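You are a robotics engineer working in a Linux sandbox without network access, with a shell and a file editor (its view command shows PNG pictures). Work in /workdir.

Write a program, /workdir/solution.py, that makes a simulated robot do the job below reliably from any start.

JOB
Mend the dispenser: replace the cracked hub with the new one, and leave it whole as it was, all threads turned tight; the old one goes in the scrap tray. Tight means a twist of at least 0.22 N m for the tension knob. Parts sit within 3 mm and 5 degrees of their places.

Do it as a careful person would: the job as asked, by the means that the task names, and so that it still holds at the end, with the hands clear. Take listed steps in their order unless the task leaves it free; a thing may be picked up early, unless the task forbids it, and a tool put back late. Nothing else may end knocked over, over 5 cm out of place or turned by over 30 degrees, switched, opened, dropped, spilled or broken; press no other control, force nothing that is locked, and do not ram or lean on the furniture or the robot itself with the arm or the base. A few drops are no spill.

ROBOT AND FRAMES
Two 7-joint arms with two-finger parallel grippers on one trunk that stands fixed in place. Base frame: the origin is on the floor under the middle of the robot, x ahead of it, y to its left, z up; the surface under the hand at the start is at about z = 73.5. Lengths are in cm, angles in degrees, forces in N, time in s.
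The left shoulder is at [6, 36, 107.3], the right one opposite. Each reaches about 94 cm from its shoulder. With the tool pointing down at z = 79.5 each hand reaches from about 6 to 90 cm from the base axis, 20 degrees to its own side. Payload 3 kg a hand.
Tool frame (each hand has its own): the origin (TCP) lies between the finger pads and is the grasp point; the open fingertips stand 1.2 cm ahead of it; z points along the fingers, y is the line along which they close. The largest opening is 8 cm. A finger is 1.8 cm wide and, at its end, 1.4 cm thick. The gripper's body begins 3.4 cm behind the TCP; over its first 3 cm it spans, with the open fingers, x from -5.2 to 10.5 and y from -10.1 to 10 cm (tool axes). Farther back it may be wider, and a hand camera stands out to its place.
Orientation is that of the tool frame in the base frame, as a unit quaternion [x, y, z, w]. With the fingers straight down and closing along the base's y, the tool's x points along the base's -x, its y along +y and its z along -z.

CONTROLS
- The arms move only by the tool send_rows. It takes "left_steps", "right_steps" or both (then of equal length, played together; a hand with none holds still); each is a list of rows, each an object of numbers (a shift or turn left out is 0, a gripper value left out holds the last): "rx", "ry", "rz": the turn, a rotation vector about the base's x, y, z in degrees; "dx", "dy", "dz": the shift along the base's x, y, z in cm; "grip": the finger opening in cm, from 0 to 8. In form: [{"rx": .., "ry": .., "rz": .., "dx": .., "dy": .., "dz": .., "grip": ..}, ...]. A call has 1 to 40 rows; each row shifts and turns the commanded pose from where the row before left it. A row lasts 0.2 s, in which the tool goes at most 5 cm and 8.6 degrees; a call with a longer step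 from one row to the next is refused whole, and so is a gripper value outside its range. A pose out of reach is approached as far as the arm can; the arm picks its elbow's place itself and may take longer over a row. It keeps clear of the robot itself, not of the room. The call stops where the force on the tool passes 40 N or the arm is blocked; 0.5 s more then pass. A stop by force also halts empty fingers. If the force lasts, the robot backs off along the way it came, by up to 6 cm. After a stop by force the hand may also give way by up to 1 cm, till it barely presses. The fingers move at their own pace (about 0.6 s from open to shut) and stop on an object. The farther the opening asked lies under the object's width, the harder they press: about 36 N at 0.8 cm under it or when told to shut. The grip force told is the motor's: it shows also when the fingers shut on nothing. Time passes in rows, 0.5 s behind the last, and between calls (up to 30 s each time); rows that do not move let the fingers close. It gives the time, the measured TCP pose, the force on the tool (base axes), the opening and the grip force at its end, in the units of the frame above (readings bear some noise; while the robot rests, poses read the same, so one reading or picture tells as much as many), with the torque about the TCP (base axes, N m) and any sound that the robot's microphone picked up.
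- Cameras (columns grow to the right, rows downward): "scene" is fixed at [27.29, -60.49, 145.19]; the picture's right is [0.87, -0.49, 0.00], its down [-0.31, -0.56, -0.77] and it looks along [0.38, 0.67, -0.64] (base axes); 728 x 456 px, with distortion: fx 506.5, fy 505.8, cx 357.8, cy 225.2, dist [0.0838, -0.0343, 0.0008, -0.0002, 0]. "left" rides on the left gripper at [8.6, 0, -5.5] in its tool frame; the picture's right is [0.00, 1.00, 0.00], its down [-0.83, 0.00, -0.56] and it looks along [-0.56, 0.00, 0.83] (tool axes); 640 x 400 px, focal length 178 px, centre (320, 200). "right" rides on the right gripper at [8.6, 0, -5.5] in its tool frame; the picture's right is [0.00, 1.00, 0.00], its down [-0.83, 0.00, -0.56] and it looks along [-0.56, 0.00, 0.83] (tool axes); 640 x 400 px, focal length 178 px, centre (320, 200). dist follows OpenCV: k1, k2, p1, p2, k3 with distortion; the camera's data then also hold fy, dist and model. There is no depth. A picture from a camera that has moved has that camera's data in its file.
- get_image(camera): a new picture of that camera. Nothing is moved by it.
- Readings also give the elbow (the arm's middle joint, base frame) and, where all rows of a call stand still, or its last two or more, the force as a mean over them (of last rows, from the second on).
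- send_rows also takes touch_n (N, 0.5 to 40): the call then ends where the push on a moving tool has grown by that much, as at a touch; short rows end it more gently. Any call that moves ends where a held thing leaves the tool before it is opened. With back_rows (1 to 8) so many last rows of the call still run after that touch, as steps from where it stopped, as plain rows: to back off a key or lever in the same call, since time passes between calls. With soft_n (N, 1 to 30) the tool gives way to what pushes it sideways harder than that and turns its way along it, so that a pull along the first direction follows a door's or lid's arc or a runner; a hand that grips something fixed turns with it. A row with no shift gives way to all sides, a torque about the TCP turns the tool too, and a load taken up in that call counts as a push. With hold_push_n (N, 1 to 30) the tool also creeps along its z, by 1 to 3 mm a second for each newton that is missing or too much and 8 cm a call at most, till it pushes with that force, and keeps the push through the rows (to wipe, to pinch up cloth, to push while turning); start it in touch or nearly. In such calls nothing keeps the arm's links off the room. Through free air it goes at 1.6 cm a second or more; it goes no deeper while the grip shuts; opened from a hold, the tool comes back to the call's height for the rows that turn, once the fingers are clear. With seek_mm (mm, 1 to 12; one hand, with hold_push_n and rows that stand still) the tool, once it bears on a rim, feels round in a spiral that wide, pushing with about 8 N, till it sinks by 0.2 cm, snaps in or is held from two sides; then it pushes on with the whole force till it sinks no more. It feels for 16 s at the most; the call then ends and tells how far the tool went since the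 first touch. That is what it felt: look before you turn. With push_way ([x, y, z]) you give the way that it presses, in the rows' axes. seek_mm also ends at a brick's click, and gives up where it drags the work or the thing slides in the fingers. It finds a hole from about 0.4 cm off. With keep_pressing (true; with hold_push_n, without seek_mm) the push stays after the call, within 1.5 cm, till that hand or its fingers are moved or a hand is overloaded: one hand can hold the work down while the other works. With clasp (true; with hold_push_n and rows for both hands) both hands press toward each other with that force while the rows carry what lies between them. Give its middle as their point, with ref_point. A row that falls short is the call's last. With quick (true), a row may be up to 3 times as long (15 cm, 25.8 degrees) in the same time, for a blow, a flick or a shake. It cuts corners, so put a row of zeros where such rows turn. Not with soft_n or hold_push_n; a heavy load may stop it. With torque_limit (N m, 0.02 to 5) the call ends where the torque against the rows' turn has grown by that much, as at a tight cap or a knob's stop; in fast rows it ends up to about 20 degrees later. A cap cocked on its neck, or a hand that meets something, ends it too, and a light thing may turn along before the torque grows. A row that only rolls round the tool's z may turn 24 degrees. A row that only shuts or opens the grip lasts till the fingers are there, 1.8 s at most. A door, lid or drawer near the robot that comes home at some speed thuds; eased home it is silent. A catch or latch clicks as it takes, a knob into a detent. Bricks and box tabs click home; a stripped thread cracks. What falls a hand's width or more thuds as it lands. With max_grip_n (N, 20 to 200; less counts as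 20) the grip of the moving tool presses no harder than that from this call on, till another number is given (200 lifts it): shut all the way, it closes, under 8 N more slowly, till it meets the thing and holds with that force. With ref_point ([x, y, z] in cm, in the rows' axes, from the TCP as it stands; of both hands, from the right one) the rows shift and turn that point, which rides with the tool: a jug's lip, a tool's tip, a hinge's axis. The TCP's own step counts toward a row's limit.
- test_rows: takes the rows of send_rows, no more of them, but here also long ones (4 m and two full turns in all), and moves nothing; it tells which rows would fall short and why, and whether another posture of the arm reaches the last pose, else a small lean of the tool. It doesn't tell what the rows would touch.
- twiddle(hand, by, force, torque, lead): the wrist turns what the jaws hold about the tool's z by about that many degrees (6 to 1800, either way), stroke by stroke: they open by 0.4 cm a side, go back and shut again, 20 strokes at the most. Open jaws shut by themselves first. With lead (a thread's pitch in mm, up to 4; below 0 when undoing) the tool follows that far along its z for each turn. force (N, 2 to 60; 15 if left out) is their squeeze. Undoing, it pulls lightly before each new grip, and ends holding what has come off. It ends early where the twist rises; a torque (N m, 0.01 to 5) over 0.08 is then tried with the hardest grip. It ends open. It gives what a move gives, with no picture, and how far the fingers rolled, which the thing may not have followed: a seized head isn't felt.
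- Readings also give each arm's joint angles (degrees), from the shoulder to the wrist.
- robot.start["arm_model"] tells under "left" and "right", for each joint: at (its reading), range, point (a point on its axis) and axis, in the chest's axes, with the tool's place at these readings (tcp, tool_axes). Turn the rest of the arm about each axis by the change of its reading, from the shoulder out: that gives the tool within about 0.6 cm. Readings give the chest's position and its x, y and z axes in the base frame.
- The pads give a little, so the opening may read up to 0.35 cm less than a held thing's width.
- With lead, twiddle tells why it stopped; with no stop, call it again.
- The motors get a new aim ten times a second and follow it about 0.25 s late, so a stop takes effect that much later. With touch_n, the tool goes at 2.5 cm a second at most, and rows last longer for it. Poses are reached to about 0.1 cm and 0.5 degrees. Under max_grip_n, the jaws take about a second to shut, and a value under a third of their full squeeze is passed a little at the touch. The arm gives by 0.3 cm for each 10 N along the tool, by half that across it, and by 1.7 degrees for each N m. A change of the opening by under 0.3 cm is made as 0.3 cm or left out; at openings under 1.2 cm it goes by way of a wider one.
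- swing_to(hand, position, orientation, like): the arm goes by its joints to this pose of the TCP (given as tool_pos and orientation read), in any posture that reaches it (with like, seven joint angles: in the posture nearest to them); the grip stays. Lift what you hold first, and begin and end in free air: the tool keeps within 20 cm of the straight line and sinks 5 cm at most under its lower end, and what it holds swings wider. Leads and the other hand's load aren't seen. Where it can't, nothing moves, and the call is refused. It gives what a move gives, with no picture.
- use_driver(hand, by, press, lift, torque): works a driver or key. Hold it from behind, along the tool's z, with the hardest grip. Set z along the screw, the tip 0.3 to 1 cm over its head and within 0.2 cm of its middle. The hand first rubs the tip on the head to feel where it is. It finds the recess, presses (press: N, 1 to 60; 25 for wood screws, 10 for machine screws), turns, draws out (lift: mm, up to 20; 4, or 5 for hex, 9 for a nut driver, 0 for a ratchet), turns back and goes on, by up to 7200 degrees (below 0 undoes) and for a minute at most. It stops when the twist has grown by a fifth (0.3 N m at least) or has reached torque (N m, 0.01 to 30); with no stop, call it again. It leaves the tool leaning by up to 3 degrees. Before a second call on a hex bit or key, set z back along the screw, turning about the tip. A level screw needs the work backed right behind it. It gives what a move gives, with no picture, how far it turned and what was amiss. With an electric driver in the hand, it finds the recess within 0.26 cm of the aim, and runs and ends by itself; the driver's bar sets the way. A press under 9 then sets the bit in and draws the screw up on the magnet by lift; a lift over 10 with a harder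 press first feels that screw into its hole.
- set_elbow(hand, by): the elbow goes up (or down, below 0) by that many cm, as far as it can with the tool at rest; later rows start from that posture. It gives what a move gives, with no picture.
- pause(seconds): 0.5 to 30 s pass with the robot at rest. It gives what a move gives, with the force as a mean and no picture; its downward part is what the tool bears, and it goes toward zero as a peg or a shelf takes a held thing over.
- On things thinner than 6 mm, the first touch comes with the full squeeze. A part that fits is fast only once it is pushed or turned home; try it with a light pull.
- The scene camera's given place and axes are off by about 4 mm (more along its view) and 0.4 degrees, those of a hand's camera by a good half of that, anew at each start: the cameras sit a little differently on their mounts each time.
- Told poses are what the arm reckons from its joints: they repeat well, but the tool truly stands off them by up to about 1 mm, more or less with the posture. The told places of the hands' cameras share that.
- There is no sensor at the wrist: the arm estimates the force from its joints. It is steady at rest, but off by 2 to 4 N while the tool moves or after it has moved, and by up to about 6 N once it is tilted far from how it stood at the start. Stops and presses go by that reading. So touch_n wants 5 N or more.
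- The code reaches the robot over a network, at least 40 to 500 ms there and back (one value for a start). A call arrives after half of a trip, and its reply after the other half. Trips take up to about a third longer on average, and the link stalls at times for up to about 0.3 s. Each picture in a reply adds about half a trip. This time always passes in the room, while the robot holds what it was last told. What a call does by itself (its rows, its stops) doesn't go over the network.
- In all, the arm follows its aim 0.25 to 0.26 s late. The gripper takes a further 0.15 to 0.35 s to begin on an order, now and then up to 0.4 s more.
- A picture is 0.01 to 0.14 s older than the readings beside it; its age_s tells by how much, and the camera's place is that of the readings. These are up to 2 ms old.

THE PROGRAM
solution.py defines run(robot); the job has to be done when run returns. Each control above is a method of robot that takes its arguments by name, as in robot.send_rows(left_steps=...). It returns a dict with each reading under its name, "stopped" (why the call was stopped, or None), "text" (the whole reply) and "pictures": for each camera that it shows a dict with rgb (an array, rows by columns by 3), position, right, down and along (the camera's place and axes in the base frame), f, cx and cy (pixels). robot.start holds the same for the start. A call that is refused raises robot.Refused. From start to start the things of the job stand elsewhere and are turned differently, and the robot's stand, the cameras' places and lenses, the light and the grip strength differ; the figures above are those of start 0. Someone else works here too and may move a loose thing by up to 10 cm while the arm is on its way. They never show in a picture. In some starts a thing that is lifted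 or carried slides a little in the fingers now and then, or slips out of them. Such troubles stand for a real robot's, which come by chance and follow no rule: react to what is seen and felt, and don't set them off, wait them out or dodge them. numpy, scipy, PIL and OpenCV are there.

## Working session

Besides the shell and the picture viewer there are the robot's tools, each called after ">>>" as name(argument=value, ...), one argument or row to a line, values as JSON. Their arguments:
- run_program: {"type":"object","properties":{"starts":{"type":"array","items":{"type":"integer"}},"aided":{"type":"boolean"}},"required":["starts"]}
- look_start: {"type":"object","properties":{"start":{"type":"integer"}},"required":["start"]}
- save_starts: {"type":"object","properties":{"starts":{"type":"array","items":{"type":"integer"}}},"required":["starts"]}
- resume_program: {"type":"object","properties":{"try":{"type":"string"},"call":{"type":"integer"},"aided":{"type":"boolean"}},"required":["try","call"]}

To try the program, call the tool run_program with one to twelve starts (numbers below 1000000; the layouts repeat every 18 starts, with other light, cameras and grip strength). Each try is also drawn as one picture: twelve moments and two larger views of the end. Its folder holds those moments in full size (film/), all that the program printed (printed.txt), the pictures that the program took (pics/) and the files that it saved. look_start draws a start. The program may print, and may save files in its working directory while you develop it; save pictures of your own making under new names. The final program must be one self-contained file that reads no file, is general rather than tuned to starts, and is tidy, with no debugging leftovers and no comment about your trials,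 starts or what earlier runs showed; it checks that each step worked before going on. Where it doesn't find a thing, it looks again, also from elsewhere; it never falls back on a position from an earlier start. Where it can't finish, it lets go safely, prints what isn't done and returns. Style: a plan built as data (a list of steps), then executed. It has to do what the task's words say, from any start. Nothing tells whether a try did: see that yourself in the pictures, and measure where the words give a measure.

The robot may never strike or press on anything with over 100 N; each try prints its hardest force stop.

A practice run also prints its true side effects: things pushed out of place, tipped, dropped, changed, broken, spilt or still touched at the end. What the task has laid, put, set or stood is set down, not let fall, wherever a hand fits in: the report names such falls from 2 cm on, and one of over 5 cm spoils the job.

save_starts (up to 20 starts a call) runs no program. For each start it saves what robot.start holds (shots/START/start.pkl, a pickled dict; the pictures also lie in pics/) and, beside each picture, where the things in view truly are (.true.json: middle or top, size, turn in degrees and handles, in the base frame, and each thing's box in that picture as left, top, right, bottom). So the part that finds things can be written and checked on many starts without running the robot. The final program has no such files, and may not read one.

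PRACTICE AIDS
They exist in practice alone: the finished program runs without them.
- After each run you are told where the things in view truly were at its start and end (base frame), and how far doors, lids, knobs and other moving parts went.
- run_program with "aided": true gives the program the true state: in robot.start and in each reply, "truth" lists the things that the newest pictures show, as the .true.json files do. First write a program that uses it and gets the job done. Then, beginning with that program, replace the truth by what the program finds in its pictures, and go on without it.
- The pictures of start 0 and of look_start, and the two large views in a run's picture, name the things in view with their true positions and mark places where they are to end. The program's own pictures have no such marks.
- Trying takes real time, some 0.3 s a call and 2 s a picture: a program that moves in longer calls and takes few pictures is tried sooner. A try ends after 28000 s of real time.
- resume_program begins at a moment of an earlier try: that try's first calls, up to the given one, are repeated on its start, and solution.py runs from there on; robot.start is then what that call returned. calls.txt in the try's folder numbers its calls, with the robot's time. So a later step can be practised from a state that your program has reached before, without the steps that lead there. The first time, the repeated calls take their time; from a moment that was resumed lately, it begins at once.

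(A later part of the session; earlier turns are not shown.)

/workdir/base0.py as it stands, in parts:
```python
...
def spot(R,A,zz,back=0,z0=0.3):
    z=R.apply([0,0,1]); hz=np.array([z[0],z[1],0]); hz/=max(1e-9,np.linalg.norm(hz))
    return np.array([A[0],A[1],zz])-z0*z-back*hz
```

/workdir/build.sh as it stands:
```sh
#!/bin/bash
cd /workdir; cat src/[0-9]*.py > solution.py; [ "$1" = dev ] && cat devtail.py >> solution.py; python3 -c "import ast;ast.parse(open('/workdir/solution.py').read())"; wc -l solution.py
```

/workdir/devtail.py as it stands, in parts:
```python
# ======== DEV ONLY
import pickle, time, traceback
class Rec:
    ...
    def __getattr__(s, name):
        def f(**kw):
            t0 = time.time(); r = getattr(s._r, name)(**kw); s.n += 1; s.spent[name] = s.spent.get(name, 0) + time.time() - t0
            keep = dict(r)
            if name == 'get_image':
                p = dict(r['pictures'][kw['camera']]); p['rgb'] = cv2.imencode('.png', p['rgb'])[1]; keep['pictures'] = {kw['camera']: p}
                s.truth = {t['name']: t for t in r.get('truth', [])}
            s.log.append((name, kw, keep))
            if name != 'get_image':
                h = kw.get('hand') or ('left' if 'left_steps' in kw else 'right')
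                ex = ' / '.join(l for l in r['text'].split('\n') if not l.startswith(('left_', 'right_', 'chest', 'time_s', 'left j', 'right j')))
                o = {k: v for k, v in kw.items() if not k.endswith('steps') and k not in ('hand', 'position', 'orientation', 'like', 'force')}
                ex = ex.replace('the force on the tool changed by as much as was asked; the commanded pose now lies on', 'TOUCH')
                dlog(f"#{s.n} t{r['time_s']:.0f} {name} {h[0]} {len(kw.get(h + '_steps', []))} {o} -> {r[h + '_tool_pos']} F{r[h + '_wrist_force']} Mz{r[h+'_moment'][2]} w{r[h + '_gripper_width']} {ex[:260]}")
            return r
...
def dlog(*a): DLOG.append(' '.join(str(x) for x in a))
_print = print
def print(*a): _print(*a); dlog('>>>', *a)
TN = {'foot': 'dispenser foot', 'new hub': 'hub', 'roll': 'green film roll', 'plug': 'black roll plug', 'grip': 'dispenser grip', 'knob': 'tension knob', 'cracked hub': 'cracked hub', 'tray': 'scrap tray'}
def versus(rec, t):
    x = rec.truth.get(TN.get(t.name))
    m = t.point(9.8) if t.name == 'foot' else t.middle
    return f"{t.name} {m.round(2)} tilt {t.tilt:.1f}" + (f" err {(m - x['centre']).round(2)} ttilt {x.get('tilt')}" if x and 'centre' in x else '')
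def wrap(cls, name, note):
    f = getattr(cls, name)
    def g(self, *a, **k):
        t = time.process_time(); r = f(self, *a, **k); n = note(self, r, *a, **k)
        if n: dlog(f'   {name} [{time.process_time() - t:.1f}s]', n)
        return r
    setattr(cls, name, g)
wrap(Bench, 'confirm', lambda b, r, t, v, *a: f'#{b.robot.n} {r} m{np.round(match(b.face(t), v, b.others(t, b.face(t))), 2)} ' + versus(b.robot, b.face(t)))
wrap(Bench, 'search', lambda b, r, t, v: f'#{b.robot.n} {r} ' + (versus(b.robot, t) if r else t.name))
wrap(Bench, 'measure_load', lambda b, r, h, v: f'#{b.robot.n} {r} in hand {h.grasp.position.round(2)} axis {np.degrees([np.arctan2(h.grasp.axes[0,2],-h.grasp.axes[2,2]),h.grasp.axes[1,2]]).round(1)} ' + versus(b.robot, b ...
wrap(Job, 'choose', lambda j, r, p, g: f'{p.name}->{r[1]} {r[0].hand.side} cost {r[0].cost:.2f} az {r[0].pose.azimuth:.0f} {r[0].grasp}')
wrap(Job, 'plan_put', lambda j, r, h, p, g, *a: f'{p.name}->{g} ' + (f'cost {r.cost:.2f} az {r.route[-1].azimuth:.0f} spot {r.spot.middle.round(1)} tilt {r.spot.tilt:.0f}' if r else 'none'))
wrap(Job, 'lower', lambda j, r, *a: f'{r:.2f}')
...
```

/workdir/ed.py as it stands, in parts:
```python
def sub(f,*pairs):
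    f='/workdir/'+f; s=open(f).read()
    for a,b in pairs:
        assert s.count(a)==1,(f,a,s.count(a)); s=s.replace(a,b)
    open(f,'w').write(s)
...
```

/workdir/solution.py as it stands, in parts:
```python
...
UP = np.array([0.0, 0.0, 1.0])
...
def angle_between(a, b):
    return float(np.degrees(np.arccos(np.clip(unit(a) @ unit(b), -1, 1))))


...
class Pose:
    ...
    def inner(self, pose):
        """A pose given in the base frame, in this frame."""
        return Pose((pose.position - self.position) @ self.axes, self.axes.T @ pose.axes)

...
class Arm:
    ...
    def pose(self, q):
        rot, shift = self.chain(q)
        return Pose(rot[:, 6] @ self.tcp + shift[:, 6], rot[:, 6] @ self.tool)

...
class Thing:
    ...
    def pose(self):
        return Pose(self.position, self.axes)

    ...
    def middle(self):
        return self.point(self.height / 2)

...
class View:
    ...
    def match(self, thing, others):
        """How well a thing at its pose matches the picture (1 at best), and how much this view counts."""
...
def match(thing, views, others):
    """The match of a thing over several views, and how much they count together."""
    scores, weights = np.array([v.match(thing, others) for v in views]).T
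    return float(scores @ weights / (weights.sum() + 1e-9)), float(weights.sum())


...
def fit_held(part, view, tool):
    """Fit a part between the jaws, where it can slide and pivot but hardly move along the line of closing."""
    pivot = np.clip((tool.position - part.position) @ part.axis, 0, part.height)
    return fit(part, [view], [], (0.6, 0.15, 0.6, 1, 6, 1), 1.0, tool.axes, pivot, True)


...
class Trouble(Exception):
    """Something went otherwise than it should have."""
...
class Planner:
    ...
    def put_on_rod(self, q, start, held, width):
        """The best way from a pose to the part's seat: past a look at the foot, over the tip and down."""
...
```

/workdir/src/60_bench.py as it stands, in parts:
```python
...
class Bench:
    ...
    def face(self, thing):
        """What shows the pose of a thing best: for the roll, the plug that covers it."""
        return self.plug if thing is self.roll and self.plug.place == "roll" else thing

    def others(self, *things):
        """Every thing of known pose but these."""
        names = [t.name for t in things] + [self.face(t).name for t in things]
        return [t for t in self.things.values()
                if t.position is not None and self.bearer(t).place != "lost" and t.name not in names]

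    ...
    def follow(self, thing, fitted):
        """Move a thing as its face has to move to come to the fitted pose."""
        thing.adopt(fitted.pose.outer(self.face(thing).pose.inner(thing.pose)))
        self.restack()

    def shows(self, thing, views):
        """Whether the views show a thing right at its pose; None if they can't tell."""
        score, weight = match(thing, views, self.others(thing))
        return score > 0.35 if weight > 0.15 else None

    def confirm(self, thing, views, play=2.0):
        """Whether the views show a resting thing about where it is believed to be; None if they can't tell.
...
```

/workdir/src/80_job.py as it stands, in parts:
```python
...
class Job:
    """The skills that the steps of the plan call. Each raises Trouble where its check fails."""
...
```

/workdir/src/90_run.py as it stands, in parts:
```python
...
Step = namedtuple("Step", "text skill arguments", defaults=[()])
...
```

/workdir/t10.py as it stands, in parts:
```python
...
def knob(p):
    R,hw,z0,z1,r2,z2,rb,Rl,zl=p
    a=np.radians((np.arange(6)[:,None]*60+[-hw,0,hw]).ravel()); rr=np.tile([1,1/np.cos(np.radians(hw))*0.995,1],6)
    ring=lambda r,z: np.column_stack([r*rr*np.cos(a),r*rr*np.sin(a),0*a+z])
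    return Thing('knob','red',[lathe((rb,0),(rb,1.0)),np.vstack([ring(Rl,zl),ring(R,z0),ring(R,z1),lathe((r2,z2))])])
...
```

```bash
            if np.linalg.norm(thing.middle - before) > 1.5:
                print(f"The {thing.name} has been moved.")
                moved.append(thing)
        return moved

    def measure_load(self, hand, view):
        """Find how the part sits in the jaws now; returns whether that has changed much.

        The cracked hub needs no exact aim and shows too poorly in the hand's shadow.
        """
        part, before = hand.load, hand.grasp
        fitted, share = fit_held(self.face(part), view, hand.pose) if part is not self.scrap else (None, 0)
        if share > 0.4:
            self.follow(part, fitted)
            hand.grasp = hand.pose.inner(part.pose)
        return np.linalg.norm(hand.grasp.position - before.position) > 0.5 or angle_between(hand.grasp.axes[:, 2], before.axes[:, 2]) > 3


E
cat > e2.py <<'E'
from ed import *
sub('src/10_geom.py',
('''    def towards(self, other, share):''','''    def distance_to(self, other):
        """How far another pose is, in cm and in degrees."""
        shift, spin = (np.linalg.norm(v, axis=-1) for v in self.way_to(other))
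        return shift, np.degrees(spin)

    def towards(self, other, share):'''),
('''        shift, spin = (np.linalg.norm(v, axis=-1).max() for v in self.way_to(other))
        count = int(np.ceil(max(shift / step, np.degrees(spin) / degrees, 1)))
''','''        shift, angle = self.distance_to(other)
        count = int(np.ceil(max(shift.max() / step, angle.max() / degrees, 1)))
'''))
sub('src/20_arm.py',
('''    def slack(self, q):''','''    def bulk(self, body, poses):
        """Of the spheres of the body those beyond the elbow, with a few large ones for the hand."""
        hand = np.array([(0, -5, -7, 6), (0, 5, -7, 6), (6, 0, -7, 5), (0, 0, -2, 4)], float)
        return np.concatenate([body[:, self.links > 3], poses.place(hand)], 1)

    def column(self):
        """Spheres that cover the column on which the shoulder sits."""
        return np.array([[*(self.shoulder - UP * down), 8.5] for down in (0, 9, 18, 27)])

    def slack(self, q):'''))
cut('src/70_planner.py','def squeeze(','def gap(','''def squeeze(gap, least, ample):
    """A cost that is 0 with ample room, 1 with the least that will do, and infinite below that."""
    return np.where(gap < least, np.inf, ramp(-gap, -ample, -least) ** 2)


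''')
cut('src/70_planner.py','class Planner:','    def postures(','''class Planner:
    """Finds ways for one hand, and for the part that it is to move, among the things as they are known."""

    # The least room that will do, the room that is ample, and the leeway given once a part is held.
    ROOMS = np.array([
        (3, 25, 2.5),  # degrees from a joint to its end
        (32, 60, 4),  # bend of the elbow
        (3.5, 9, 0.7),  # from the arm to the rest of the robot
        (1, 6, 0.5),  # from the arm to things and the table
        (0.8, 4, 0.4),  # from the hand to things
        (0, 1e-3, 0.25),  # from the hand to the table and to the things that it has to come near
        (0.8, 2, 0.4),  # from the held part to things
    ])

    def __init__(self, bench, hand, part=None, ignored=()):
        self.bench, self.hand, self.arm, self.part = bench, hand, hand.arm, part
        self.own = [part, bench.face(part)] if part else []
        self.things = bench.others(*self.own, *ignored)
        self.stack = [t for t in bench.stack() if t in self.things]
        other = bench.partner(hand)
        body = other.arm.body(other.rest[1])
        self.robot = np.vstack([self.arm.column(), other.arm.column(), body[0], other.arm.bulk(body, Pose.stack(other.rest[:1]))[0, -4:]])
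        self.least = self.ROOMS[:, 0].copy()
        if hand.load is not None:
            now = self.rooms(hand.q[None], Pose.stack([hand.pose]))[:3, 0]
            self.least -= self.ROOMS[:, 2]
            self.least[:3] = np.minimum(self.least[:3], now - 0.2)

    def rooms(self, q, poses, opening=8.0, load=None, tight=()):
        """The room of each kind in ROOMS that postures leave."""
        body, hand = self.arm.body(q), poses.place(hand_spheres(opening))
        bulk = self.arm.bulk(body, poses)[:, :, None]
        loose = [t for t in self.things if t not in tight]
        return np.array([
            self.arm.slack(q), q[:, 3],
            (np.linalg.norm(bulk[..., :3] - self.robot[:, :3], axis=-1) - bulk[..., 3] - self.robot[:, 3]).min((1, 2)),
            np.minimum(gap(body, self.things), headroom(body)),
            gap(hand, loose), np.minimum(gap(hand, tight), headroom(hand)),
            gap(hand, []) if load is None else gap(poses.place(load), loose)])

    def strain(self, q, poses, **carrying):
        """The cost of postures: of their lack of room, and of their likeness to those that have failed."""
        cost = squeeze(self.rooms(q, poses, **carrying), self.least[:, None], self.ROOMS[:, 1:2]).sum(0)
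        for pose in self.hand.shunned:
            shift, angle = poses.distance_to(pose)
            cost += 1.5 * ramp(-shift, -12, -4) * ramp(-angle, -50, -15)
        return cost

    def follow(self, q, route, leaving=False, **carrying):
        """The postures at the end of routes that are followed by rows, and the worst strain on the way.

        With leaving, the first leg rises from where the hand already is, and may lack room.
        """
        q, cost = np.array(np.broadcast_to(q, (len(route[0].position), 7))), np.zeros(len(route[0].position))
        for leg, (start, end) in enumerate(zip(route, route[1:])):
            for poses in start.steps_to(end, 2.5, 10):
                live = np.isfinite(cost)
                if live.any():
                    before = q[live]
                    q[live], miss = self.arm.solve(before, poses[live], 2)
                    jump = np.abs(q[live] - before).max(1)
                    strain = np.minimum(self.strain(q[live], poses[live], **carrying), 3 if leaving and leg == 0 else np.inf)
                    cost[live] = np.maximum(cost[live], strain + squeeze(-miss, -0.3, -0.1) + squeeze(-jump, -25, -14))
        return q, cost

''')
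sub('src/70_planner.py',
('''        """The ways to take the part where it is, the best first."""
        part = self.part
''','''        """The best few ways to take the part where it is, for each angle of grasp; the best first."""
        part, foot = self.part, self.bench.foot
'''),
('''        tight = self.own + (self.stack if part.place == "rod" else [])
''','''        tight = self.own + (self.stack if foot.floor(part.middle) > TABLE else [])
'''),
('''        return [Pick(cost[k], self.hand, options[live[k]][0], poses[k], q_hover[k], q_lifted[k])
                for k in np.argsort(cost) if np.isfinite(cost[k])]
''','''        picks = []
        for k in np.argsort(cost)[:np.isfinite(cost).sum()]:
            grasp = options[live[k]][0]
            if sum(abs(pick.grasp.angle - grasp.angle) < 3 for pick in picks) < (3 if fitting else 1):
                picks.append(Pick(cost[k], self.hand, grasp, poses[k], q_hover[k], q_lifted[k]))
        return picks
'''),
('''        seat = part.at(foot.point(part.seat), np.eye(3))
''','''        seat = self.bench.seated(part)
'''),
('''        leans = {np.copysign(lean, angle): lean / 60 for lean in (0, part.topple / 3, part.topple)}
''','''        leans = {part.topple * share: part.topple * abs(share) / 60 for share in (-1, -1 / 3, 0, 1 / 3, 1)}
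'''),
('np.arange(-90, 91, 30)]','np.arange(-150, 151, 30)]'),
('q, carry = self.follow(q, route, opening=width, load=load)','q, carry = self.follow(q, route, self.hand.load is not None, opening=width, load=load)'),
)
E
python3 e2.py
cat > src/80_job.py <<'E'
# ---------------------------------------------------------------- doing the job

class Job:
    """The skills that the steps of the plan call. Each raises Trouble where its check fails."""

    AIMS = [np.zeros(3)] + [heading(a) * r for r in (0.15, 0.3) for a in (0, 180, 90, 270)]
    PITCH, TWIST = 0.15, 0.33

    def __init__(self, robot):
        self.bench = Bench(robot)
        self.first_views = [self.bench.view(*item) for item in robot.start["pictures"].items()]
        self.main, self.helper = self.bench.hands
        self.spots, self.lanes, self.detours = None, {}, Counter()
        self.knob_tight = True
        for hand in self.bench.hands:
            hand.rest = self.resting_place(hand) or hand.rest

    # ---- getting about with an empty hand

    def resting_place(self, hand):
        """A pose at the side, where the arm hides least and its camera looks over the table."""
        sign = np.sign(hand.arm.shoulder[1])
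        eye = next(v.eye for v in self.first_views if v.camera == "scene")
        rays = unit(np.array([[x, y, TABLE] for x in range(45, 90, 8) for y in range(-30, 50, 8)]) - eye)

        def hiding(bodies):
            to = bodies[..., :3] - eye
            return 3 * ((to ** 2).sum(-1)[..., None] - (to @ rays.T) ** 2 < bodies[..., 3:] ** 2).any(1).mean(1)

        poses = [Pose([x, sign * y, HOVER + z], tool_axes(sign * 120, -15)) for x in (38, 48) for y in (56, 62) for z in (0, 10)]
        return Planner(self.bench, hand).best_pose(poses, hiding)

    def withdraw(self, hand):
        if hand.pose.position[2] < HOVER - 1:
            away, hand.clear = hand.aim.backed(0 if hand.clear else BACK), True
            hand.move(away, away.raised_to(HOVER))
        hand.clear = True

    def travel(self, hand, pose, q):
        """Swing to a pose high over the table, arriving in the posture q."""
        self.withdraw(hand)
        planner = Planner(self.bench, hand)
        for level in HOVER + np.array([-1, 8, 16]):
            ends = Pose.stack([hand.pose, pose]).raised_to(level)
            start, end = hand.arm.solve(np.array([hand.q, q]), ends, 8)[0]
            if planner.can_swing(start, end):
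                if level > hand.pose.position[2] + 1:
                    hand.move(hand.aim.raised_to(level))
                hand.swing(ends[1], end)
                if level > pose.position[2] + 1:
                    hand.move(pose)
                return
        hand.fail(pose, "has no free way")

    def park(self, hand):
        if not hand.parked:
            self.travel(hand, *hand.rest)
            hand.parked = True

    def visit(self, hand, poses):
        """Go to the best of some poses; returns whether there was one."""
        self.park(self.bench.partner(hand))
        best = Planner(self.bench, hand).best_pose(poses)
        if best:
            self.travel(hand, best[0].raised_to(HOVER), best[1])
            if best[0].position[2] < HOVER:
                hand.move(best[0])
        return bool(best)

    def recover(self):
        """After a failed check: open the empty hands and lift them clear."""
        for hand in self.bench.hands:
            if hand.load is None and not hand.parked:
                hand.grip(8)
                self.withdraw(hand)

    # ---- looking

    def glance(self, hand):
        """Views from a hand and from the scene camera; stops the step if something has been moved."""
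        views = [self.bench.view(hand.side), self.bench.view("scene")]
        if self.bench.review(views):
            raise Trouble("things are no longer where the move was planned for")
        return views[0]

    def look_for(self, thing):
        """Find a thing, from more and more points of view."""
        bench = self.bench
        if bench.search(thing, [bench.view(camera) for camera in bench.mounts]):
            return
        points = np.array([(58, 20), (58, -15), (72, 5), (58, 45), (58, -40), (72, 30), (72, -22), (42, 0)], float)
        if thing.position is not None:
            points = points[np.argsort(np.linalg.norm(points - thing.position[:2], axis=1))]
        for x, y in points:
            hand = min(bench.hands, key=lambda h: abs(h.arm.shoulder[1] - y) - 30 * (not h.parked))
            if all(h.load is None for h in bench.hands):
                self.visit(hand, [Pose([x, y, HOVER + 2], tool_axes(a, 20)) for a in range(-180, 180, 30)])
            if bench.search(thing, [bench.view(hand.side), bench.view("scene")]):
                return
        raise Trouble(f"the {thing.name} is nowhere to be seen")

    def survey(self):
        """Find everything, and choose the hand that works at the dispenser."""
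        bench = self.bench
        for thing in (bench.leaflet, bench.foot, bench.tray, bench.things["new hub"]):
            if thing.position is None and not bench.search(thing, self.first_views):
                self.look_for(thing)
        self.main, self.helper = sorted(bench.hands, key=lambda h: np.linalg.norm(h.arm.shoulder - bench.foot.position))
        spots = np.array([[x, y, TABLE] for x in range(44, 84, 3) for y in range(-28, 54, 3)], float)
        rims = spots[:, None] + 6 * np.array([heading(a) for a in (90, 180, 270)])
        wood = np.max([v.sample(v.like("wood"), v.project(rims)) * v.inside(v.project(rims)) for v in self.first_views], 0)
        self.spots = spots[wood.min(1) > 0.5]

    def calibrate(self):
        """Look at the dispenser from several sides, to learn how the cameras sit on their mounts."""
        bench, hand, views = self.bench, self.main, []
        foot, hub, knob = bench.foot, bench.things["new hub"], bench.knob
        out = bearing(foot.position - hand.arm.shoulder)
        for side, tilt, back, height in ((180, 0, 0, 33), (90, 0, 0, 26), (270, 0, 0, 26), (50, 67, 9, 11), (-50, 67, 9, 11)):
            poses = [Pose(foot.position + UP * height - heading(a) * back, tool_axes(a, tilt))
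                     for a in out + side + np.array([-20, -10, 0, 10, 20])]
            if self.visit(hand, poses):
                views.append(bench.view(hand.side))
                if bench.review(views[-1:]):
                    raise Trouble("things were moved while the cameras were being checked")
        knob.axes = settle(knob, views, bench.others(knob), 1.0).axes
        stack = [bench.things[name] for name in ("foot", "plug", "grip", "knob")]
        bench.mounts[hand.side] = fit_mount([stack, [hub]], views, bench.others(), 1.0)
        if not bench.confirm(foot, views, 1.0):
            self.look_for(foot)
            raise Trouble("the views do not agree on where the dispenser stands")
        for thing in (hub, bench.tray):
            bench.confirm(thing, views, 1.0)
        bench.mounts["scene"] = fit_mount([stack, [hub], [bench.tray]], [bench.view("scene")], bench.others(), 0.15)
        for name, part, ignored in (("rod", bench.scrap, bench.stack()[1:]), (hub.name, hub, [])):
            planner = Planner(bench, hand, part, ignored)
            for pick in (planner.picks(True) or planner.picks(False))[:1]:
                self.keep_free(name, pick.pose)

    # ---- choosing a way

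    def keep_free(self, name, pose):
        """Note the room that a hand needs to come to something, so that nothing is put there."""
        self.lanes[name] = np.vstack([pose.backed(by).place(hand_spheres(8)) for by in (0, 7, 14)])

    def spots_for(self, part):
        """Spots on the table from which the part can go on to where it belongs."""
        bench, scrap = self.bench, part is self.bench.scrap
        hand = min(bench.hands, key=lambda h: np.linalg.norm(h.arm.shoulder - bench.tray.position)) if scrap else self.main
        lanes = [lane for name, lane in self.lanes.items() if name != part.name]
        return Planner(bench, hand, part).free_spots(self.spots, lanes, not scrap)

    def plan_put(self, hand, part, place, q, start, held, width, spots=None):
        tray, planner = self.bench.tray, Planner(self.bench, hand, part)
        if place == "rod":
            return planner.put_on_rod(q, start, held, width)
        if place == "tray":
            return planner.put_down(q, start, held, width, [(tray.position, 0)], TABLE + Tray.FLOOR, [tray])
        return planner.put_down(q, start, held, width, spots or self.spots_for(part))

    def choose(self, part, goal):
        """The best pick, and where it leads: straight to the goal, or else to a better spot on the table."""
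        best = np.inf, None, None
        for place in dict.fromkeys([goal, "table"]):
            detour = 2.0 * (place != goal) * (1 + self.detours[part.name])
            if place == "rod" and part.tilt > 10 or best[0] < detour + 0.3:
                continue
            fitting = "rod" in (place, part.place)
            spots = self.spots_for(part) if place == "table" else None
            for hand in [self.main] if fitting else [self.main, self.helper]:
                planner = Planner(self.bench, hand, part)
                for pick in planner.picks(fitting):
                    cost = pick.cost + detour + 0.7 * (hand is self.helper)
                    if cost + 0.5 > best[0]:
                        break
                    put = self.plan_put(hand, part, place, pick.q_lifted, planner.lifted(pick.pose),
                                        pick.pose.inner(part.pose), pick.grasp.width, spots)
                    if put and cost + put.cost < best[0]:
                        best = cost + put.cost, pick, place
        if best[1] is None:
            raise Trouble(f"no way was found to move the {part.name}")
        return best[1:]

    # ---- taking

    def take(self, part, pick):
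        bench, hand, on_rod = self.bench, pick.hand, part.place == "rod"
        anchor = bench.foot if on_rod else part
        planned = anchor.middle

        def aim(view):
            if bench.confirm(anchor, [view]) is False:
                anchor.place = "lost"
            if anchor.place == "lost" or np.linalg.norm(anchor.middle - planned) > 2:
                raise Trouble(f"the {anchor.name} is not where it was")
            azimuths = [azimuth for _, azimuth in grasp_options(part, True)]
            return grasp_pose(part, pick.grasp, max(azimuths, key=lambda a: heading(a) @ heading(pick.pose.azimuth)))

        self.park(bench.partner(hand))
        self.travel(hand, pick.pose.backed(BACK).raised_to(HOVER), pick.q_hover)
        hand.move(aim(self.glance(hand)).backed(BACK), grip=pick.grasp.width + 3.5)
        pose = aim(bench.view(hand.side))
        hand.clear = False
        hand.move(pose.backed(1.5), step=0.5, touch_n=9)
        hand.move(pose, step=0.25, touch_n=7)
        if np.linalg.norm(hand.pose.position - pose.position) > 0.4:
            hand.fail(pose, f"met something on its way to the {part.name}")
        if on_rod and part.fitting.angle > 30:
            bench.rod_azimuth = pose.azimuth
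        try:
            hand.hold(part, pick.grasp.width)
        except Trouble:
            part.place = "lost"
            raise
        self.lanes.pop(part.name, None)
        if on_rod and part is bench.knob:
            self.unscrew(hand, part)

    def unscrew(self, hand, knob):
        """Twiddle the knob off its thread; the hand ends holding it over the rod."""
        hand.load, knob.place, self.knob_tight, wrist = None, "rod", False, hand.q[6]
        for _ in range(5):
            if "come off" in hand.twiddle(-1000, 0.8, -10 * self.PITCH)["text"]:
                knob.adopt(Pose(hand.pose.position - UP * knob.fitting.height, np.eye(3)))
                hand.hold(knob, knob.fitting.width)
                self.lift(hand)
                return hand.roll_to(wrist)
        knob.place = "lost"
        raise Trouble("the knob does not come off its thread")

    def lift(self, hand):
        """Raise the held part straight up, off the rod or off the table."""
        part, foot = hand.load, self.bench.foot
        if np.linalg.norm((part.position - foot.position)[:2]) < 2:
            rise = TABLE + ROD_TIP + 2 - part.position[2]
            if rise > 0.3 and hand.move(hand.aim.shifted(UP * rise), step=0.5, touch_n=14):
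                raise Trouble(f"the {part.name} sticks on the rod")
        elif part.position[2] < TABLE + 4.5:
            hand.move(hand.aim.shifted(UP * 5), step=1)

    # ---- putting

    def check_load(self, hand, view):
        if self.bench.measure_load(hand, view):
            raise Trouble(f"the {hand.load.name} has slid in the jaws")

    def lower(self, hand, pose, drag=1):
        """Lower the held part towards a pose until it rests on something; returns how far above the pose."""
        for force in (6, 9):
            if hand.pose.position[2] < pose.position[2] + 0.9 or not hand.move(pose.shifted(UP * 0.7), step=0.5, touch_n=force + drag):
                if not hand.move(pose.shifted(-UP * 2.5), step=0.15, touch_n=force):
                    raise Trouble(f"the {hand.load.name} finds nothing to rest on")
            if hand.pose.position[2] < pose.position[2] + 0.3:
                break
        return hand.pose.position[2] - pose.position[2]

    def let_go(self, hand, place):
        hand.release(place)
        hand.move(hand.aim.backed(BACK), step=1.2)
        hand.clear = True

    def set_down(self, hand, put, place):
        """Bring the held part down on the table or in the tray."""
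        bench, part = self.bench, hand.load
        hand.move(*put.route[:-1], step=2)
        self.check_load(hand, self.glance(hand))
        pose = holding_pose(hand.grasp, put.spot, put.route[-1].azimuth)
        if self.lower(hand, pose) > 1.3:
            hand.fail(pose, f"found something in the way of the {part.name}")
        self.let_go(hand, place)
        tilt = min(part.rests, key=lambda rest: abs(rest - put.spot.tilt))
        part.adopt(part.resting(part.middle, tilt, bearing(part.axis), bench.tray.floor(part.middle)))
        if bench.confirm(part, [bench.view(hand.side)]) is False or (place == "tray") != bench.tray.holds(part.middle):
            part.place = "lost"
            raise Trouble(f"the {part.name} did not stay where it was put")
        if place == "table":
            self.keep_free(part.name, pose)

    def over_tip(self, hand, put):
        """Carry the held part past a look at the foot to just over the rod."""
        bench, foot = self.bench, self.bench.foot
        planned = foot.position
        hand.move(*put.route[:-3], step=2)
        view = self.glance(hand)
        if not bench.confirm(foot, [view], 1.0) or np.linalg.norm(foot.position - planned) > 2:
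            raise Trouble("the foot of the dispenser is not where it was")
        if hand.load.fitting.angle > 30 and np.linalg.norm(foot.position - planned) < 0.25:
            foot.position = planned
        self.check_load(hand, view)
        hand.move(put.route[-3], self.pose_on_rod(hand, put, ROD_TIP + 2), step=2)
        self.check_load(hand, self.glance(hand))

    def pose_on_rod(self, hand, put, level, aim=np.zeros(3)):
        """The tool's pose that has the held part around the rod at that level, or off it by an aim."""
        azimuth = put.route[-1].azimuth
        target = hand.load.at(self.bench.foot.point(level) + turn(UP * np.radians(azimuth)) @ aim, np.eye(3))
        return holding_pose(hand.grasp, target, azimuth)

    def plug_rides_up(self, hand):
        """Whether the rod has missed the bore of the loose plug and is lifting it out of the roll."""
        view, plug = self.bench.view(hand.side), self.bench.plug
        fitted, share = fit_held(plug, view, hand.pose)
        return share < 0.4 or fitted.position[2] > plug.position[2] + 0.6

    def thread(self, hand, put):
        """Bring the held part over the tip of the rod and down to its seat."""
        bench, part = self.bench, hand.load
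        plugged = bench.face(part) is not part
        mouth = ROD_TIP - Plug.IN_ROLL * plugged
        self.over_tip(hand, put)
        for aim in self.AIMS:
            if hand.move(self.pose_on_rod(hand, put, mouth + 0.8, aim), step=0.4, touch_n=7):
                raise Trouble(f"the {part.name} met the rod too soon")
            self.check_load(hand, bench.view(hand.side))
            hand.move(self.pose_on_rod(hand, put, mouth + 0.5, aim), step=0.3)
            if part is bench.knob:
                self.lower(hand, self.pose_on_rod(hand, put, mouth, aim))
                return self.screw_on(hand, part)
            caught = hand.move(self.pose_on_rod(hand, put, mouth - 1.3, aim), step=0.15, touch_n=6)
            if not caught and not (plugged and self.plug_rides_up(hand)):
                break
            hand.move(hand.aim.shifted(UP * (TABLE + mouth + 0.8 - part.position[2])), step=0.5)
        else:
            raise Trouble(f"the {part.name} does not go over the tip of the rod")
        above = self.lower(hand, self.pose_on_rod(hand, put, part.seat), 7)
        if above > 0.45:
            raise Trouble(f"the {part.name} stops {above:.1f} cm above its seat")
        self.let_go(hand, "rod")
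        part.axes = np.eye(3)
        if part.fitting.angle > 30:
            bench.rod_azimuth = put.route[-1].azimuth
        view = bench.view(hand.side)
        bench.confirm(bench.foot, [view], 0.5)
        if bench.shows(bench.face(part), [view]) is False:
            part.place = "lost"
            raise Trouble(f"the {part.name} is not to be seen on its seat")

    def screw_on(self, hand, knob):
        """Twiddle the knob, which rests on the tip, until the twist has twice risen to what is asked."""
        hand.load, knob.place, knob.axes = None, "lost", np.eye(3)
        turned, stops = 0.0, 0
        while stops < 2 and turned < 4000:
            reply = hand.twiddle(900, self.TWIST, 10 * self.PITCH)
            stops += "rose to the torque" in reply["text"]
            turned += max(reply["fingers rolled"], 100)
        hand.move(hand.aim.backed(BACK), step=1.2, grip=7)
        hand.clear = True
        if stops < 2:
            raise Trouble("the knob does not come tight")
        knob.place = "rod"
        if abs(self.knob_level(hand) - knob.seat) > 0.4:
            raise Trouble("the knob is fast, but not down on the grip")
        self.knob_tight = True

    def knob_level(self, hand):
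        """The height of the knob over the table, as seen from the side."""
        bench = self.bench
        self.visit(hand, [Pose(bench.foot.point(19) - heading(a) * 13, tool_axes(a, 67)) for a in range(-180, 180, 20)])
        view = bench.view(hand.side)
        fitted, share = fit(bench.knob, [view], bench.others(bench.knob), (0.03, 0.03, 1, 0, 0, 0), 1.2)
        return fitted.position[2] - TABLE if share > 0.3 else np.inf

    def move_on(self, name, goal):
        """Take a part one move nearer to its goal; returns whether it is there."""
        bench = self.bench
        part = bench.things[name]
        for thing in (bench.foot, part):
            if thing.place == "lost":
                self.look_for(thing)
        if bench.bearer(part).place == goal and (part is not bench.knob or goal == "table" or self.knob_tight):
            return True
        hand, place = next((h for h in bench.hands if h.load is part), None), goal
        if hand is None:
            pick, place = self.choose(part, goal)
            hand = pick.hand
            self.take(part, pick)
        self.lift(hand)
        bench.measure_load(hand, bench.view(hand.side))
        for place in dict.fromkeys([place, "table"]):
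            put = self.plan_put(hand, part, place, hand.q, hand.aim, hand.grasp, hand.width)
            if put and (place != "rod" or hand is self.main):
                self.thread(hand, put) if place == "rod" else self.set_down(hand, put, place)
                self.detours[name] += place != goal
                return place == goal
        raise Trouble(f"no way was found to put the {part.name} down")

    def empty_hands(self):
        return all(self.move_on(hand.load.name, "table") for hand in self.bench.hands if hand.load is not None)

    def stand_back(self):
        for hand in sorted(self.bench.hands, key=lambda h: h.pose.position[2]):
            if hand.load is None:
                self.park(hand)


E
cat > src/90_run.py <<'E'
# ---------------------------------------------------------------- the plan

Step = namedtuple("Step", "text skill arguments", defaults=[()])

PLAN = [
    Step("find the things on the table", Job.survey),
    Step("check the cameras", Job.calibrate),
    Step("undo the knob and put it aside", Job.move_on, ("knob", "table")),
    Step("lift off the grip", Job.move_on, ("grip", "table")),
    Step("lift off the roll with its plug", Job.move_on, ("roll", "table")),
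    Step("put the cracked hub in the scrap tray", Job.move_on, ("cracked hub", "tray")),
    Step("fit the new hub", Job.move_on, ("new hub", "rod")),
    Step("fit the roll", Job.move_on, ("roll", "rod")),
    Step("fit the plug", Job.move_on, ("plug", "rod")),
    Step("fit the grip", Job.move_on, ("grip", "rod")),
    Step("screw the knob on tight", Job.move_on, ("knob", "rod")),
]
ENDING = [
    Step("empty the hands", Job.empty_hands),
    Step("take the hands away", Job.stand_back),
]
TRIES = 12


def carry_out(job, step):
    """Try a step until it is done; a skill returns False where it needs another go."""
    troubled = False
    for _ in range(TRIES):
        try:
            if troubled:
                job.recover()
            troubled = False
            if step.skill(job, *step.arguments) is not False:
                print(f"Done: {step.text}.")
                return True
        except (Trouble, ValueError, ArithmeticError, LookupError) as trouble:
            print(f"While trying to {step.text}: {trouble}.")
            troubled = True
    return False


def run(robot):
    job = Job(robot)
    left = list(PLAN)
    while left and carry_out(job, left[0]):
        left.pop(0)
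    left += [step for step in ENDING if not carry_out(job, step)]
    if left:
        print("Not done: " + "; ".join(step.text for step in left) + ".")
E
sed -i 's/^from collections import namedtuple/from collections import Counter, namedtuple/' src/10_geom.py
cat > tplan.py <<'E'
# offline planning test with true places, no robot
from dev import *
class Fake:
    def __init__(s,st): s.start=st
def setup(s):
    st,T=load(s); job=Job(Fake(st)); b=job.bench; job.park=lambda h:None
    job.survey()
    for name,part, ignored in (("rod",b.scrap, b.stack()[1:]), ("new hub",b.things["new hub"], [])):
        pl = Planner(b, job.main, part, ignored)
        for pick in (pl.picks(True) or pl.picks(False))[:1]: job.keep_free(name, pick.pose)
    return job,b
def sim(job,name,goal,out):
    b=job.bench; part=b.things[name]
    for k in range(5):
        if b.bearer(part).place==goal: return True
        try: pick,place=job.choose(part,goal)
        except Trouble as e: out.append(f'   FAIL {e}'); return False
        pl=Planner(b,pick.hand,part)
        put=job.plan_put(pick.hand,part,place,pick.q_lifted,pl.lifted(pick.pose),pick.pose.inner(part.pose),pick.grasp.width)
        out.append(f'{name[:3]}>{place[:3]} {pick.hand.side[0]} {pick.cost:.1f}+{put.cost:.1f}'+(f' t{put.spot.tilt:.0f}' if place!='rod' and put.spot.tilt>1 else ''))
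        tilt=min(part.rests,key=lambda r:abs(r-put.spot.tilt))
        part.adopt(part.resting(put.spot.middle,tilt,bearing(put.spot.axis)) if place!='rod' else put.spot); part.place=place; b.restack(); job.lanes.pop(name,None); job.detours[name]+=place!=goal
        if place=='table': job.keep_free(name,put.route[-1])
    out.append('FAIL endless'); return False
if __name__=='__main__':
  for s in eval(sys.argv[1]):
    t0=time.time(); job,b=setup(s); out=[f'{s} {job.main.side[0]}']
    for step in PLAN[2:]: sim(job,*step.arguments,out)
    print(' | '.join(out),'%.0fs'%(time.time()-t0),flush=True)
E
(python3 tplan.py "range(0,9)" > v/p1.txt 2>&1 &  python3 tplan.py "range(9,18)" > v/p2.txt 2>&1; wait); cat v/p1.txt v/p2.txt
```

```text
0 l | kno>tab l 0.0+0.4 | gri>tab l 0.0+0.5 | rol>tab l 0.1+0.7 | cra>tra l 0.1+0.5 t26 | new>rod l 0.2+0.1 | rol>rod l 0.1+0.0 | gri>rod l 0.0+0.0 | kno>rod l 0.1+0.0 11s
1 l | kno>tab l 0.0+0.4 | gri>tab l 0.0+0.4 | rol>tab l 0.1+0.6 | cra>tra l 0.1+0.7 t26 | new>tab l 0.1+0.4 | new>rod l 0.1+0.1 | rol>rod l 0.2+0.0 | gri>rod l 0.1+0.0 | kno>rod l 0.1+0.0 13s
2 l | kno>tab l 0.0+0.4 | gri>tab l 0.0+0.4 | rol>tab l 0.1+0.6 | cra>tra l 0.1+0.7 t26 | new>tab l 0.6+1.7 | new>rod l 0.1+0.0 | rol>rod l 0.1+0.0 | gri>rod l 0.1+0.0 | kno>rod l 0.1+0.0 16s
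3 l | kno>tab l 0.1+0.4 | gri>tab l 0.1+0.5 | rol>tab l 0.1+0.7 | cra>tra l 0.2+0.5 t26 | new>rod l 0.1+0.0 | rol>rod l 0.2+0.1 | gri>rod l 0.1+0.0 | kno>rod l 0.1+0.0 12s
4 l | kno>tab l 0.0+0.5 | gri>tab l 0.0+0.6 | rol>tab l 0.1+1.0 | cra>tra l 0.1+0.5 t26 | new>rod l 0.8+0.3 | rol>rod l 0.1+0.0 | gri>rod l 0.1+0.0 | kno>rod l 0.1+0.1 15s
5 l | kno>tab l 0.1+0.4 | gri>tab l 0.1+0.5 | rol>tab l 0.1+0.6 | cra>tab l 0.1+0.9 t9 | cra>tra r 0.0+0.4 t26 | new>rod l 0.2+0.1 | rol>rod l 0.1+0.0 | gri>rod l 0.0+0.0 | kno>rod l 0.0+0.0 19s
6 l | kno>tab l 0.1+0.4 | gri>tab l 0.1+0.4 | rol>tab l 0.1+0.6 | cra>tra l 0.1+0.7 t26 | new>tab l 0.1+0.6 | new>rod l 0.1+0.4 | rol>rod l 0.1+0.0 | gri>rod l 0.1+0.0 | kno>rod l 0.1+0.0 20s
7 l | kno>tab l 0.1+0.4 | gri>tab l 0.1+0.4 | rol>tab l 0.1+0.6 | cra>tra l 0.2+0.5 t26 | new>rod l 0.2+0.0 | rol>rod l 0.1+0.0 | gri>rod l 0.1+0.0 | kno>rod l 0.1+0.1 14s
8 l | kno>tab l 0.1+0.4 | gri>tab l 0.1+0.4 | rol>tab l 0.1+0.5 | cra>tra l 0.1+0.7 t26 | new>tab l 0.2+0.7 | new>rod l 0.2+0.5 | rol>rod l 0.1+0.0 | gri>rod l 0.1+0.0 | kno>rod l 0.1+0.0 18s
9 l | kno>tab l 0.1+0.4 | gri>tab l 0.1+0.4 | rol>tab l 0.1+0.5 | cra>tra l 0.1+0.7 t26 | new>rod l 1.9+0.4 | rol>rod l 0.1+0.0 | gri>rod l 0.1+0.0 | kno>rod l 0.1+0.0 11s
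10 l | kno>tab l 0.0+0.4 | gri>tab l 0.0+0.6 | rol>tab l 0.1+0.8 | cra>tra l 0.1+0.5 t26 | new>rod l 1.2+0.0 | rol>rod l 0.1+0.0 | gri>rod l 0.1+0.0 | kno>rod l 0.1+0.1 12s
11 l | kno>tab l 0.1+0.4 | gri>tab l 0.1+0.4 | rol>tab l 0.1+0.6 | cra>tra l 0.1+0.6 t26 | new>tab l 0.7+0.9 | new>rod l 0.1+0.0 | rol>rod l 0.2+0.0 | gri>rod l 0.1+0.0 | kno>rod l 0.1+0.0 13s
12 l | kno>tab l 0.0+0.4 | gri>tab l 0.1+0.4 | rol>tab l 0.1+0.5 | cra>tra l 0.1+0.6 t26 | new>rod l 0.2+0.1 | rol>rod l 0.1+0.0 | gri>rod l 0.1+0.0 | kno>rod l 0.1+0.0 12s
13 r | kno>tab r 0.1+0.4 | gri>tab r 0.1+0.5 | rol>tab r 0.1+0.6 | cra>tra r 0.1+0.4 t26 | new>rod r 1.7+0.2 | rol>rod r 0.1+0.1 | gri>rod r 0.1+0.0 | kno>rod r 0.1+0.0 13s
14 l | kno>tab l 0.0+0.4 | gri>tab l 0.0+0.6 | rol>tab l 0.1+0.7 | cra>tra l 0.1+0.7 t26 | new>rod l 0.4+0.0 | rol>rod l 0.1+0.2 | gri>rod l 0.1+0.0 | kno>rod l 0.0+0.0 14s
15 l | kno>tab l 0.1+0.4 | gri>tab l 0.1+0.5 | rol>tab l 0.1+0.5 | cra>tra l 0.1+0.7 t26 | new>rod l 0.7+0.1 | rol>rod l 0.1+0.0 | gri>rod l 0.1+0.0 | kno>rod l 0.1+0.0 13s
16 l | kno>tab l 0.1+0.4 | gri>tab l 0.1+0.4 | rol>tab l 0.1+0.7 | cra>tra l 0.1+0.6 t26 | new>tab l 0.1+0.9 | new>rod l 0.1+0.1 | rol>rod l 0.1+0.1 | gri>rod l 0.1+0.0 | kno>rod l 0.1+0.0 19s
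17 l | kno>tab l 0.0+0.4 | gri>tab l 0.0+0.4 | rol>tab l 0.1+0.6 | cra>tra l 0.1+0.9 t26 | new>rod l 1.0+0.4 | rol>rod l 0.1+0.0 | gri>rod l 0.1+0.0 | kno>rod l 0.1+0.0 15s
```

```bash
cd /workdir; cat > e3.py <<'E'
from ed import *
sub('src/60_bench.py',
('''        part, before = hand.load, hand.grasp
        fitted, share = fit_held(self.face(part), view, hand.pose) if part is not self.scrap else (None, 0)
        if share > 0.4:
            self.follow(part, fitted)
            hand.grasp = hand.pose.inner(part.pose)
        return np.linalg.norm(hand.grasp.position - before.position) > 0.5 or angle_between(hand.grasp.axes[:, 2], before.axes[:, 2]) > 3
''','''        part, face, before = hand.load, self.face(hand.load), hand.grasp
        if part is self.scrap:
            return False
        fitted, share = fit_held(face, view, hand.pose)
        if share > 0.4:
            self.follow(part, fitted)
            hand.grasp = hand.pose.inner(part.pose)
        elif face is not part and self.shows(face, [view]) is False:
            face.place = "lost"
            return True
        shift = np.linalg.norm(hand.grasp.position - before.position)
        return shift > 0.5 or angle_between(hand.grasp.axes[:, 2], before.axes[:, 2]) > 3

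    def can_twiddle(self, held):
        """Whether the knob, held at that pose in the tool frame, would turn true with the wrist."""
        off = held.position + held.axes[:, 2] * self.knob.fitting.height
        return angle_between(held.axes[:, 2], -UP) < 4 and np.hypot(off[0], off[1]) < 0.22 and abs(off[2]) < 0.6
'''))
sub('src/80_job.py',
('''        if place == "rod":
            return planner.put_on_rod(q, start, held, width)
''','''        if place == "rod":
            able = hand is self.main and (part is not self.bench.knob or self.bench.can_twiddle(held))
            return planner.put_on_rod(q, start, held, width) if able else None
'''),
('''            if put and (place != "rod" or hand is self.main):
''','''            if put:
'''),
('''        if not bench.confirm(foot, [view], 1.0) or np.linalg.norm(foot.position - planned) > 2:
            raise Trouble("the foot of the dispenser is not where it was")
''','''        if bench.confirm(foot, [view], 1.0) is False:
            foot.place = "lost"
        if foot.place == "lost" or np.linalg.norm(foot.position - planned) > 2:
            raise Trouble("the foot of the dispenser is not where it was")
'''),
('max(reply["fingers rolled"], 100)','max(reply["fingers rolled"], 400)'),
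('turned < 4000','turned < 5000'),
('''        """After a failed check: open the empty hands and lift them clear."""''','''        """Open the empty hands and lift them clear."""'''),
)
sub('src/90_run.py',
('''    Step("empty the hands", Job.empty_hands),
''','''    Step("lift the empty hands clear", Job.recover),
    Step("put down what is still held", Job.empty_hands),
'''))
sub('devtail.py',
("wrap(Bench, 'search', lambda b, r, t, v: f'#{b.robot.n} {r} ' + (versus(b.robot, t) if r else t.name))",
 "wrap(Bench, 'search', lambda b, r, t, v, *a: f'#{b.robot.n} {r} {t.place} plug:{b.plug.place} ' + (versus(b.robot, t) if r else t.name))\nwrap(Bench, 'shows', lambda b, r, t, v: f'#{b.robot.n} {t.name} {r} m{np.round(match(t, v, b.others(t)), 2)}')\nwrap(Job, 'knob_level', lambda j, r, h: f'{r:.2f}')\nwrap(Job, 'plug_rides_up', lambda j, r, h: f'{r}')"),
("b.others(t, b.face(t))","b.others(t)"),
("""                h = kw.get('hand') or ('left' if 'left_steps' in kw else 'right')""","""                h = s.h = kw.get('hand') or ('left' if 'left_steps' in kw else 'right' if 'right_steps' in kw else s.h)"""),
("""f'{p.name}->{g} ' + (f'cost {r.cost:.2f} az {r.route[-1].azimuth:.0f} spot {r.spot.middle.round(1)} tilt {r.spot.tilt:.0f}' if r else 'none'))""",
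 """h.load is not None and f'{p.name}->{g} ' + (f'cost {r.cost:.2f} az {r.route[-1].azimuth:.0f} spot {r.spot.middle.round(1)} tilt {r.spot.tilt:.0f}' if r else 'none'))"""),
("az {r[0].pose.azimuth:.0f} {r[0].grasp}')","az {r[0].pose.azimuth:.0f} angle {r[0].grasp.angle:.0f}')"),
("""def print(*a): _print(*a); dlog('>>>', *a)""","""def print(*a):
    if not str(a[0]).startswith('Done'): _print(*a)
    dlog('>>>', *a)
    if sys.exc_info()[0] not in (None, Trouble): dlog(traceback.format_exc())"""),
("import pickle, time, traceback","import pickle, sys, time, traceback"),
)
E
python3 e3.py; ./build.sh dev; python3 -m pyflakes solution.py 2>&1 | head
```

```text
1872 solution.py
python3.13: No module named pyflakes
```

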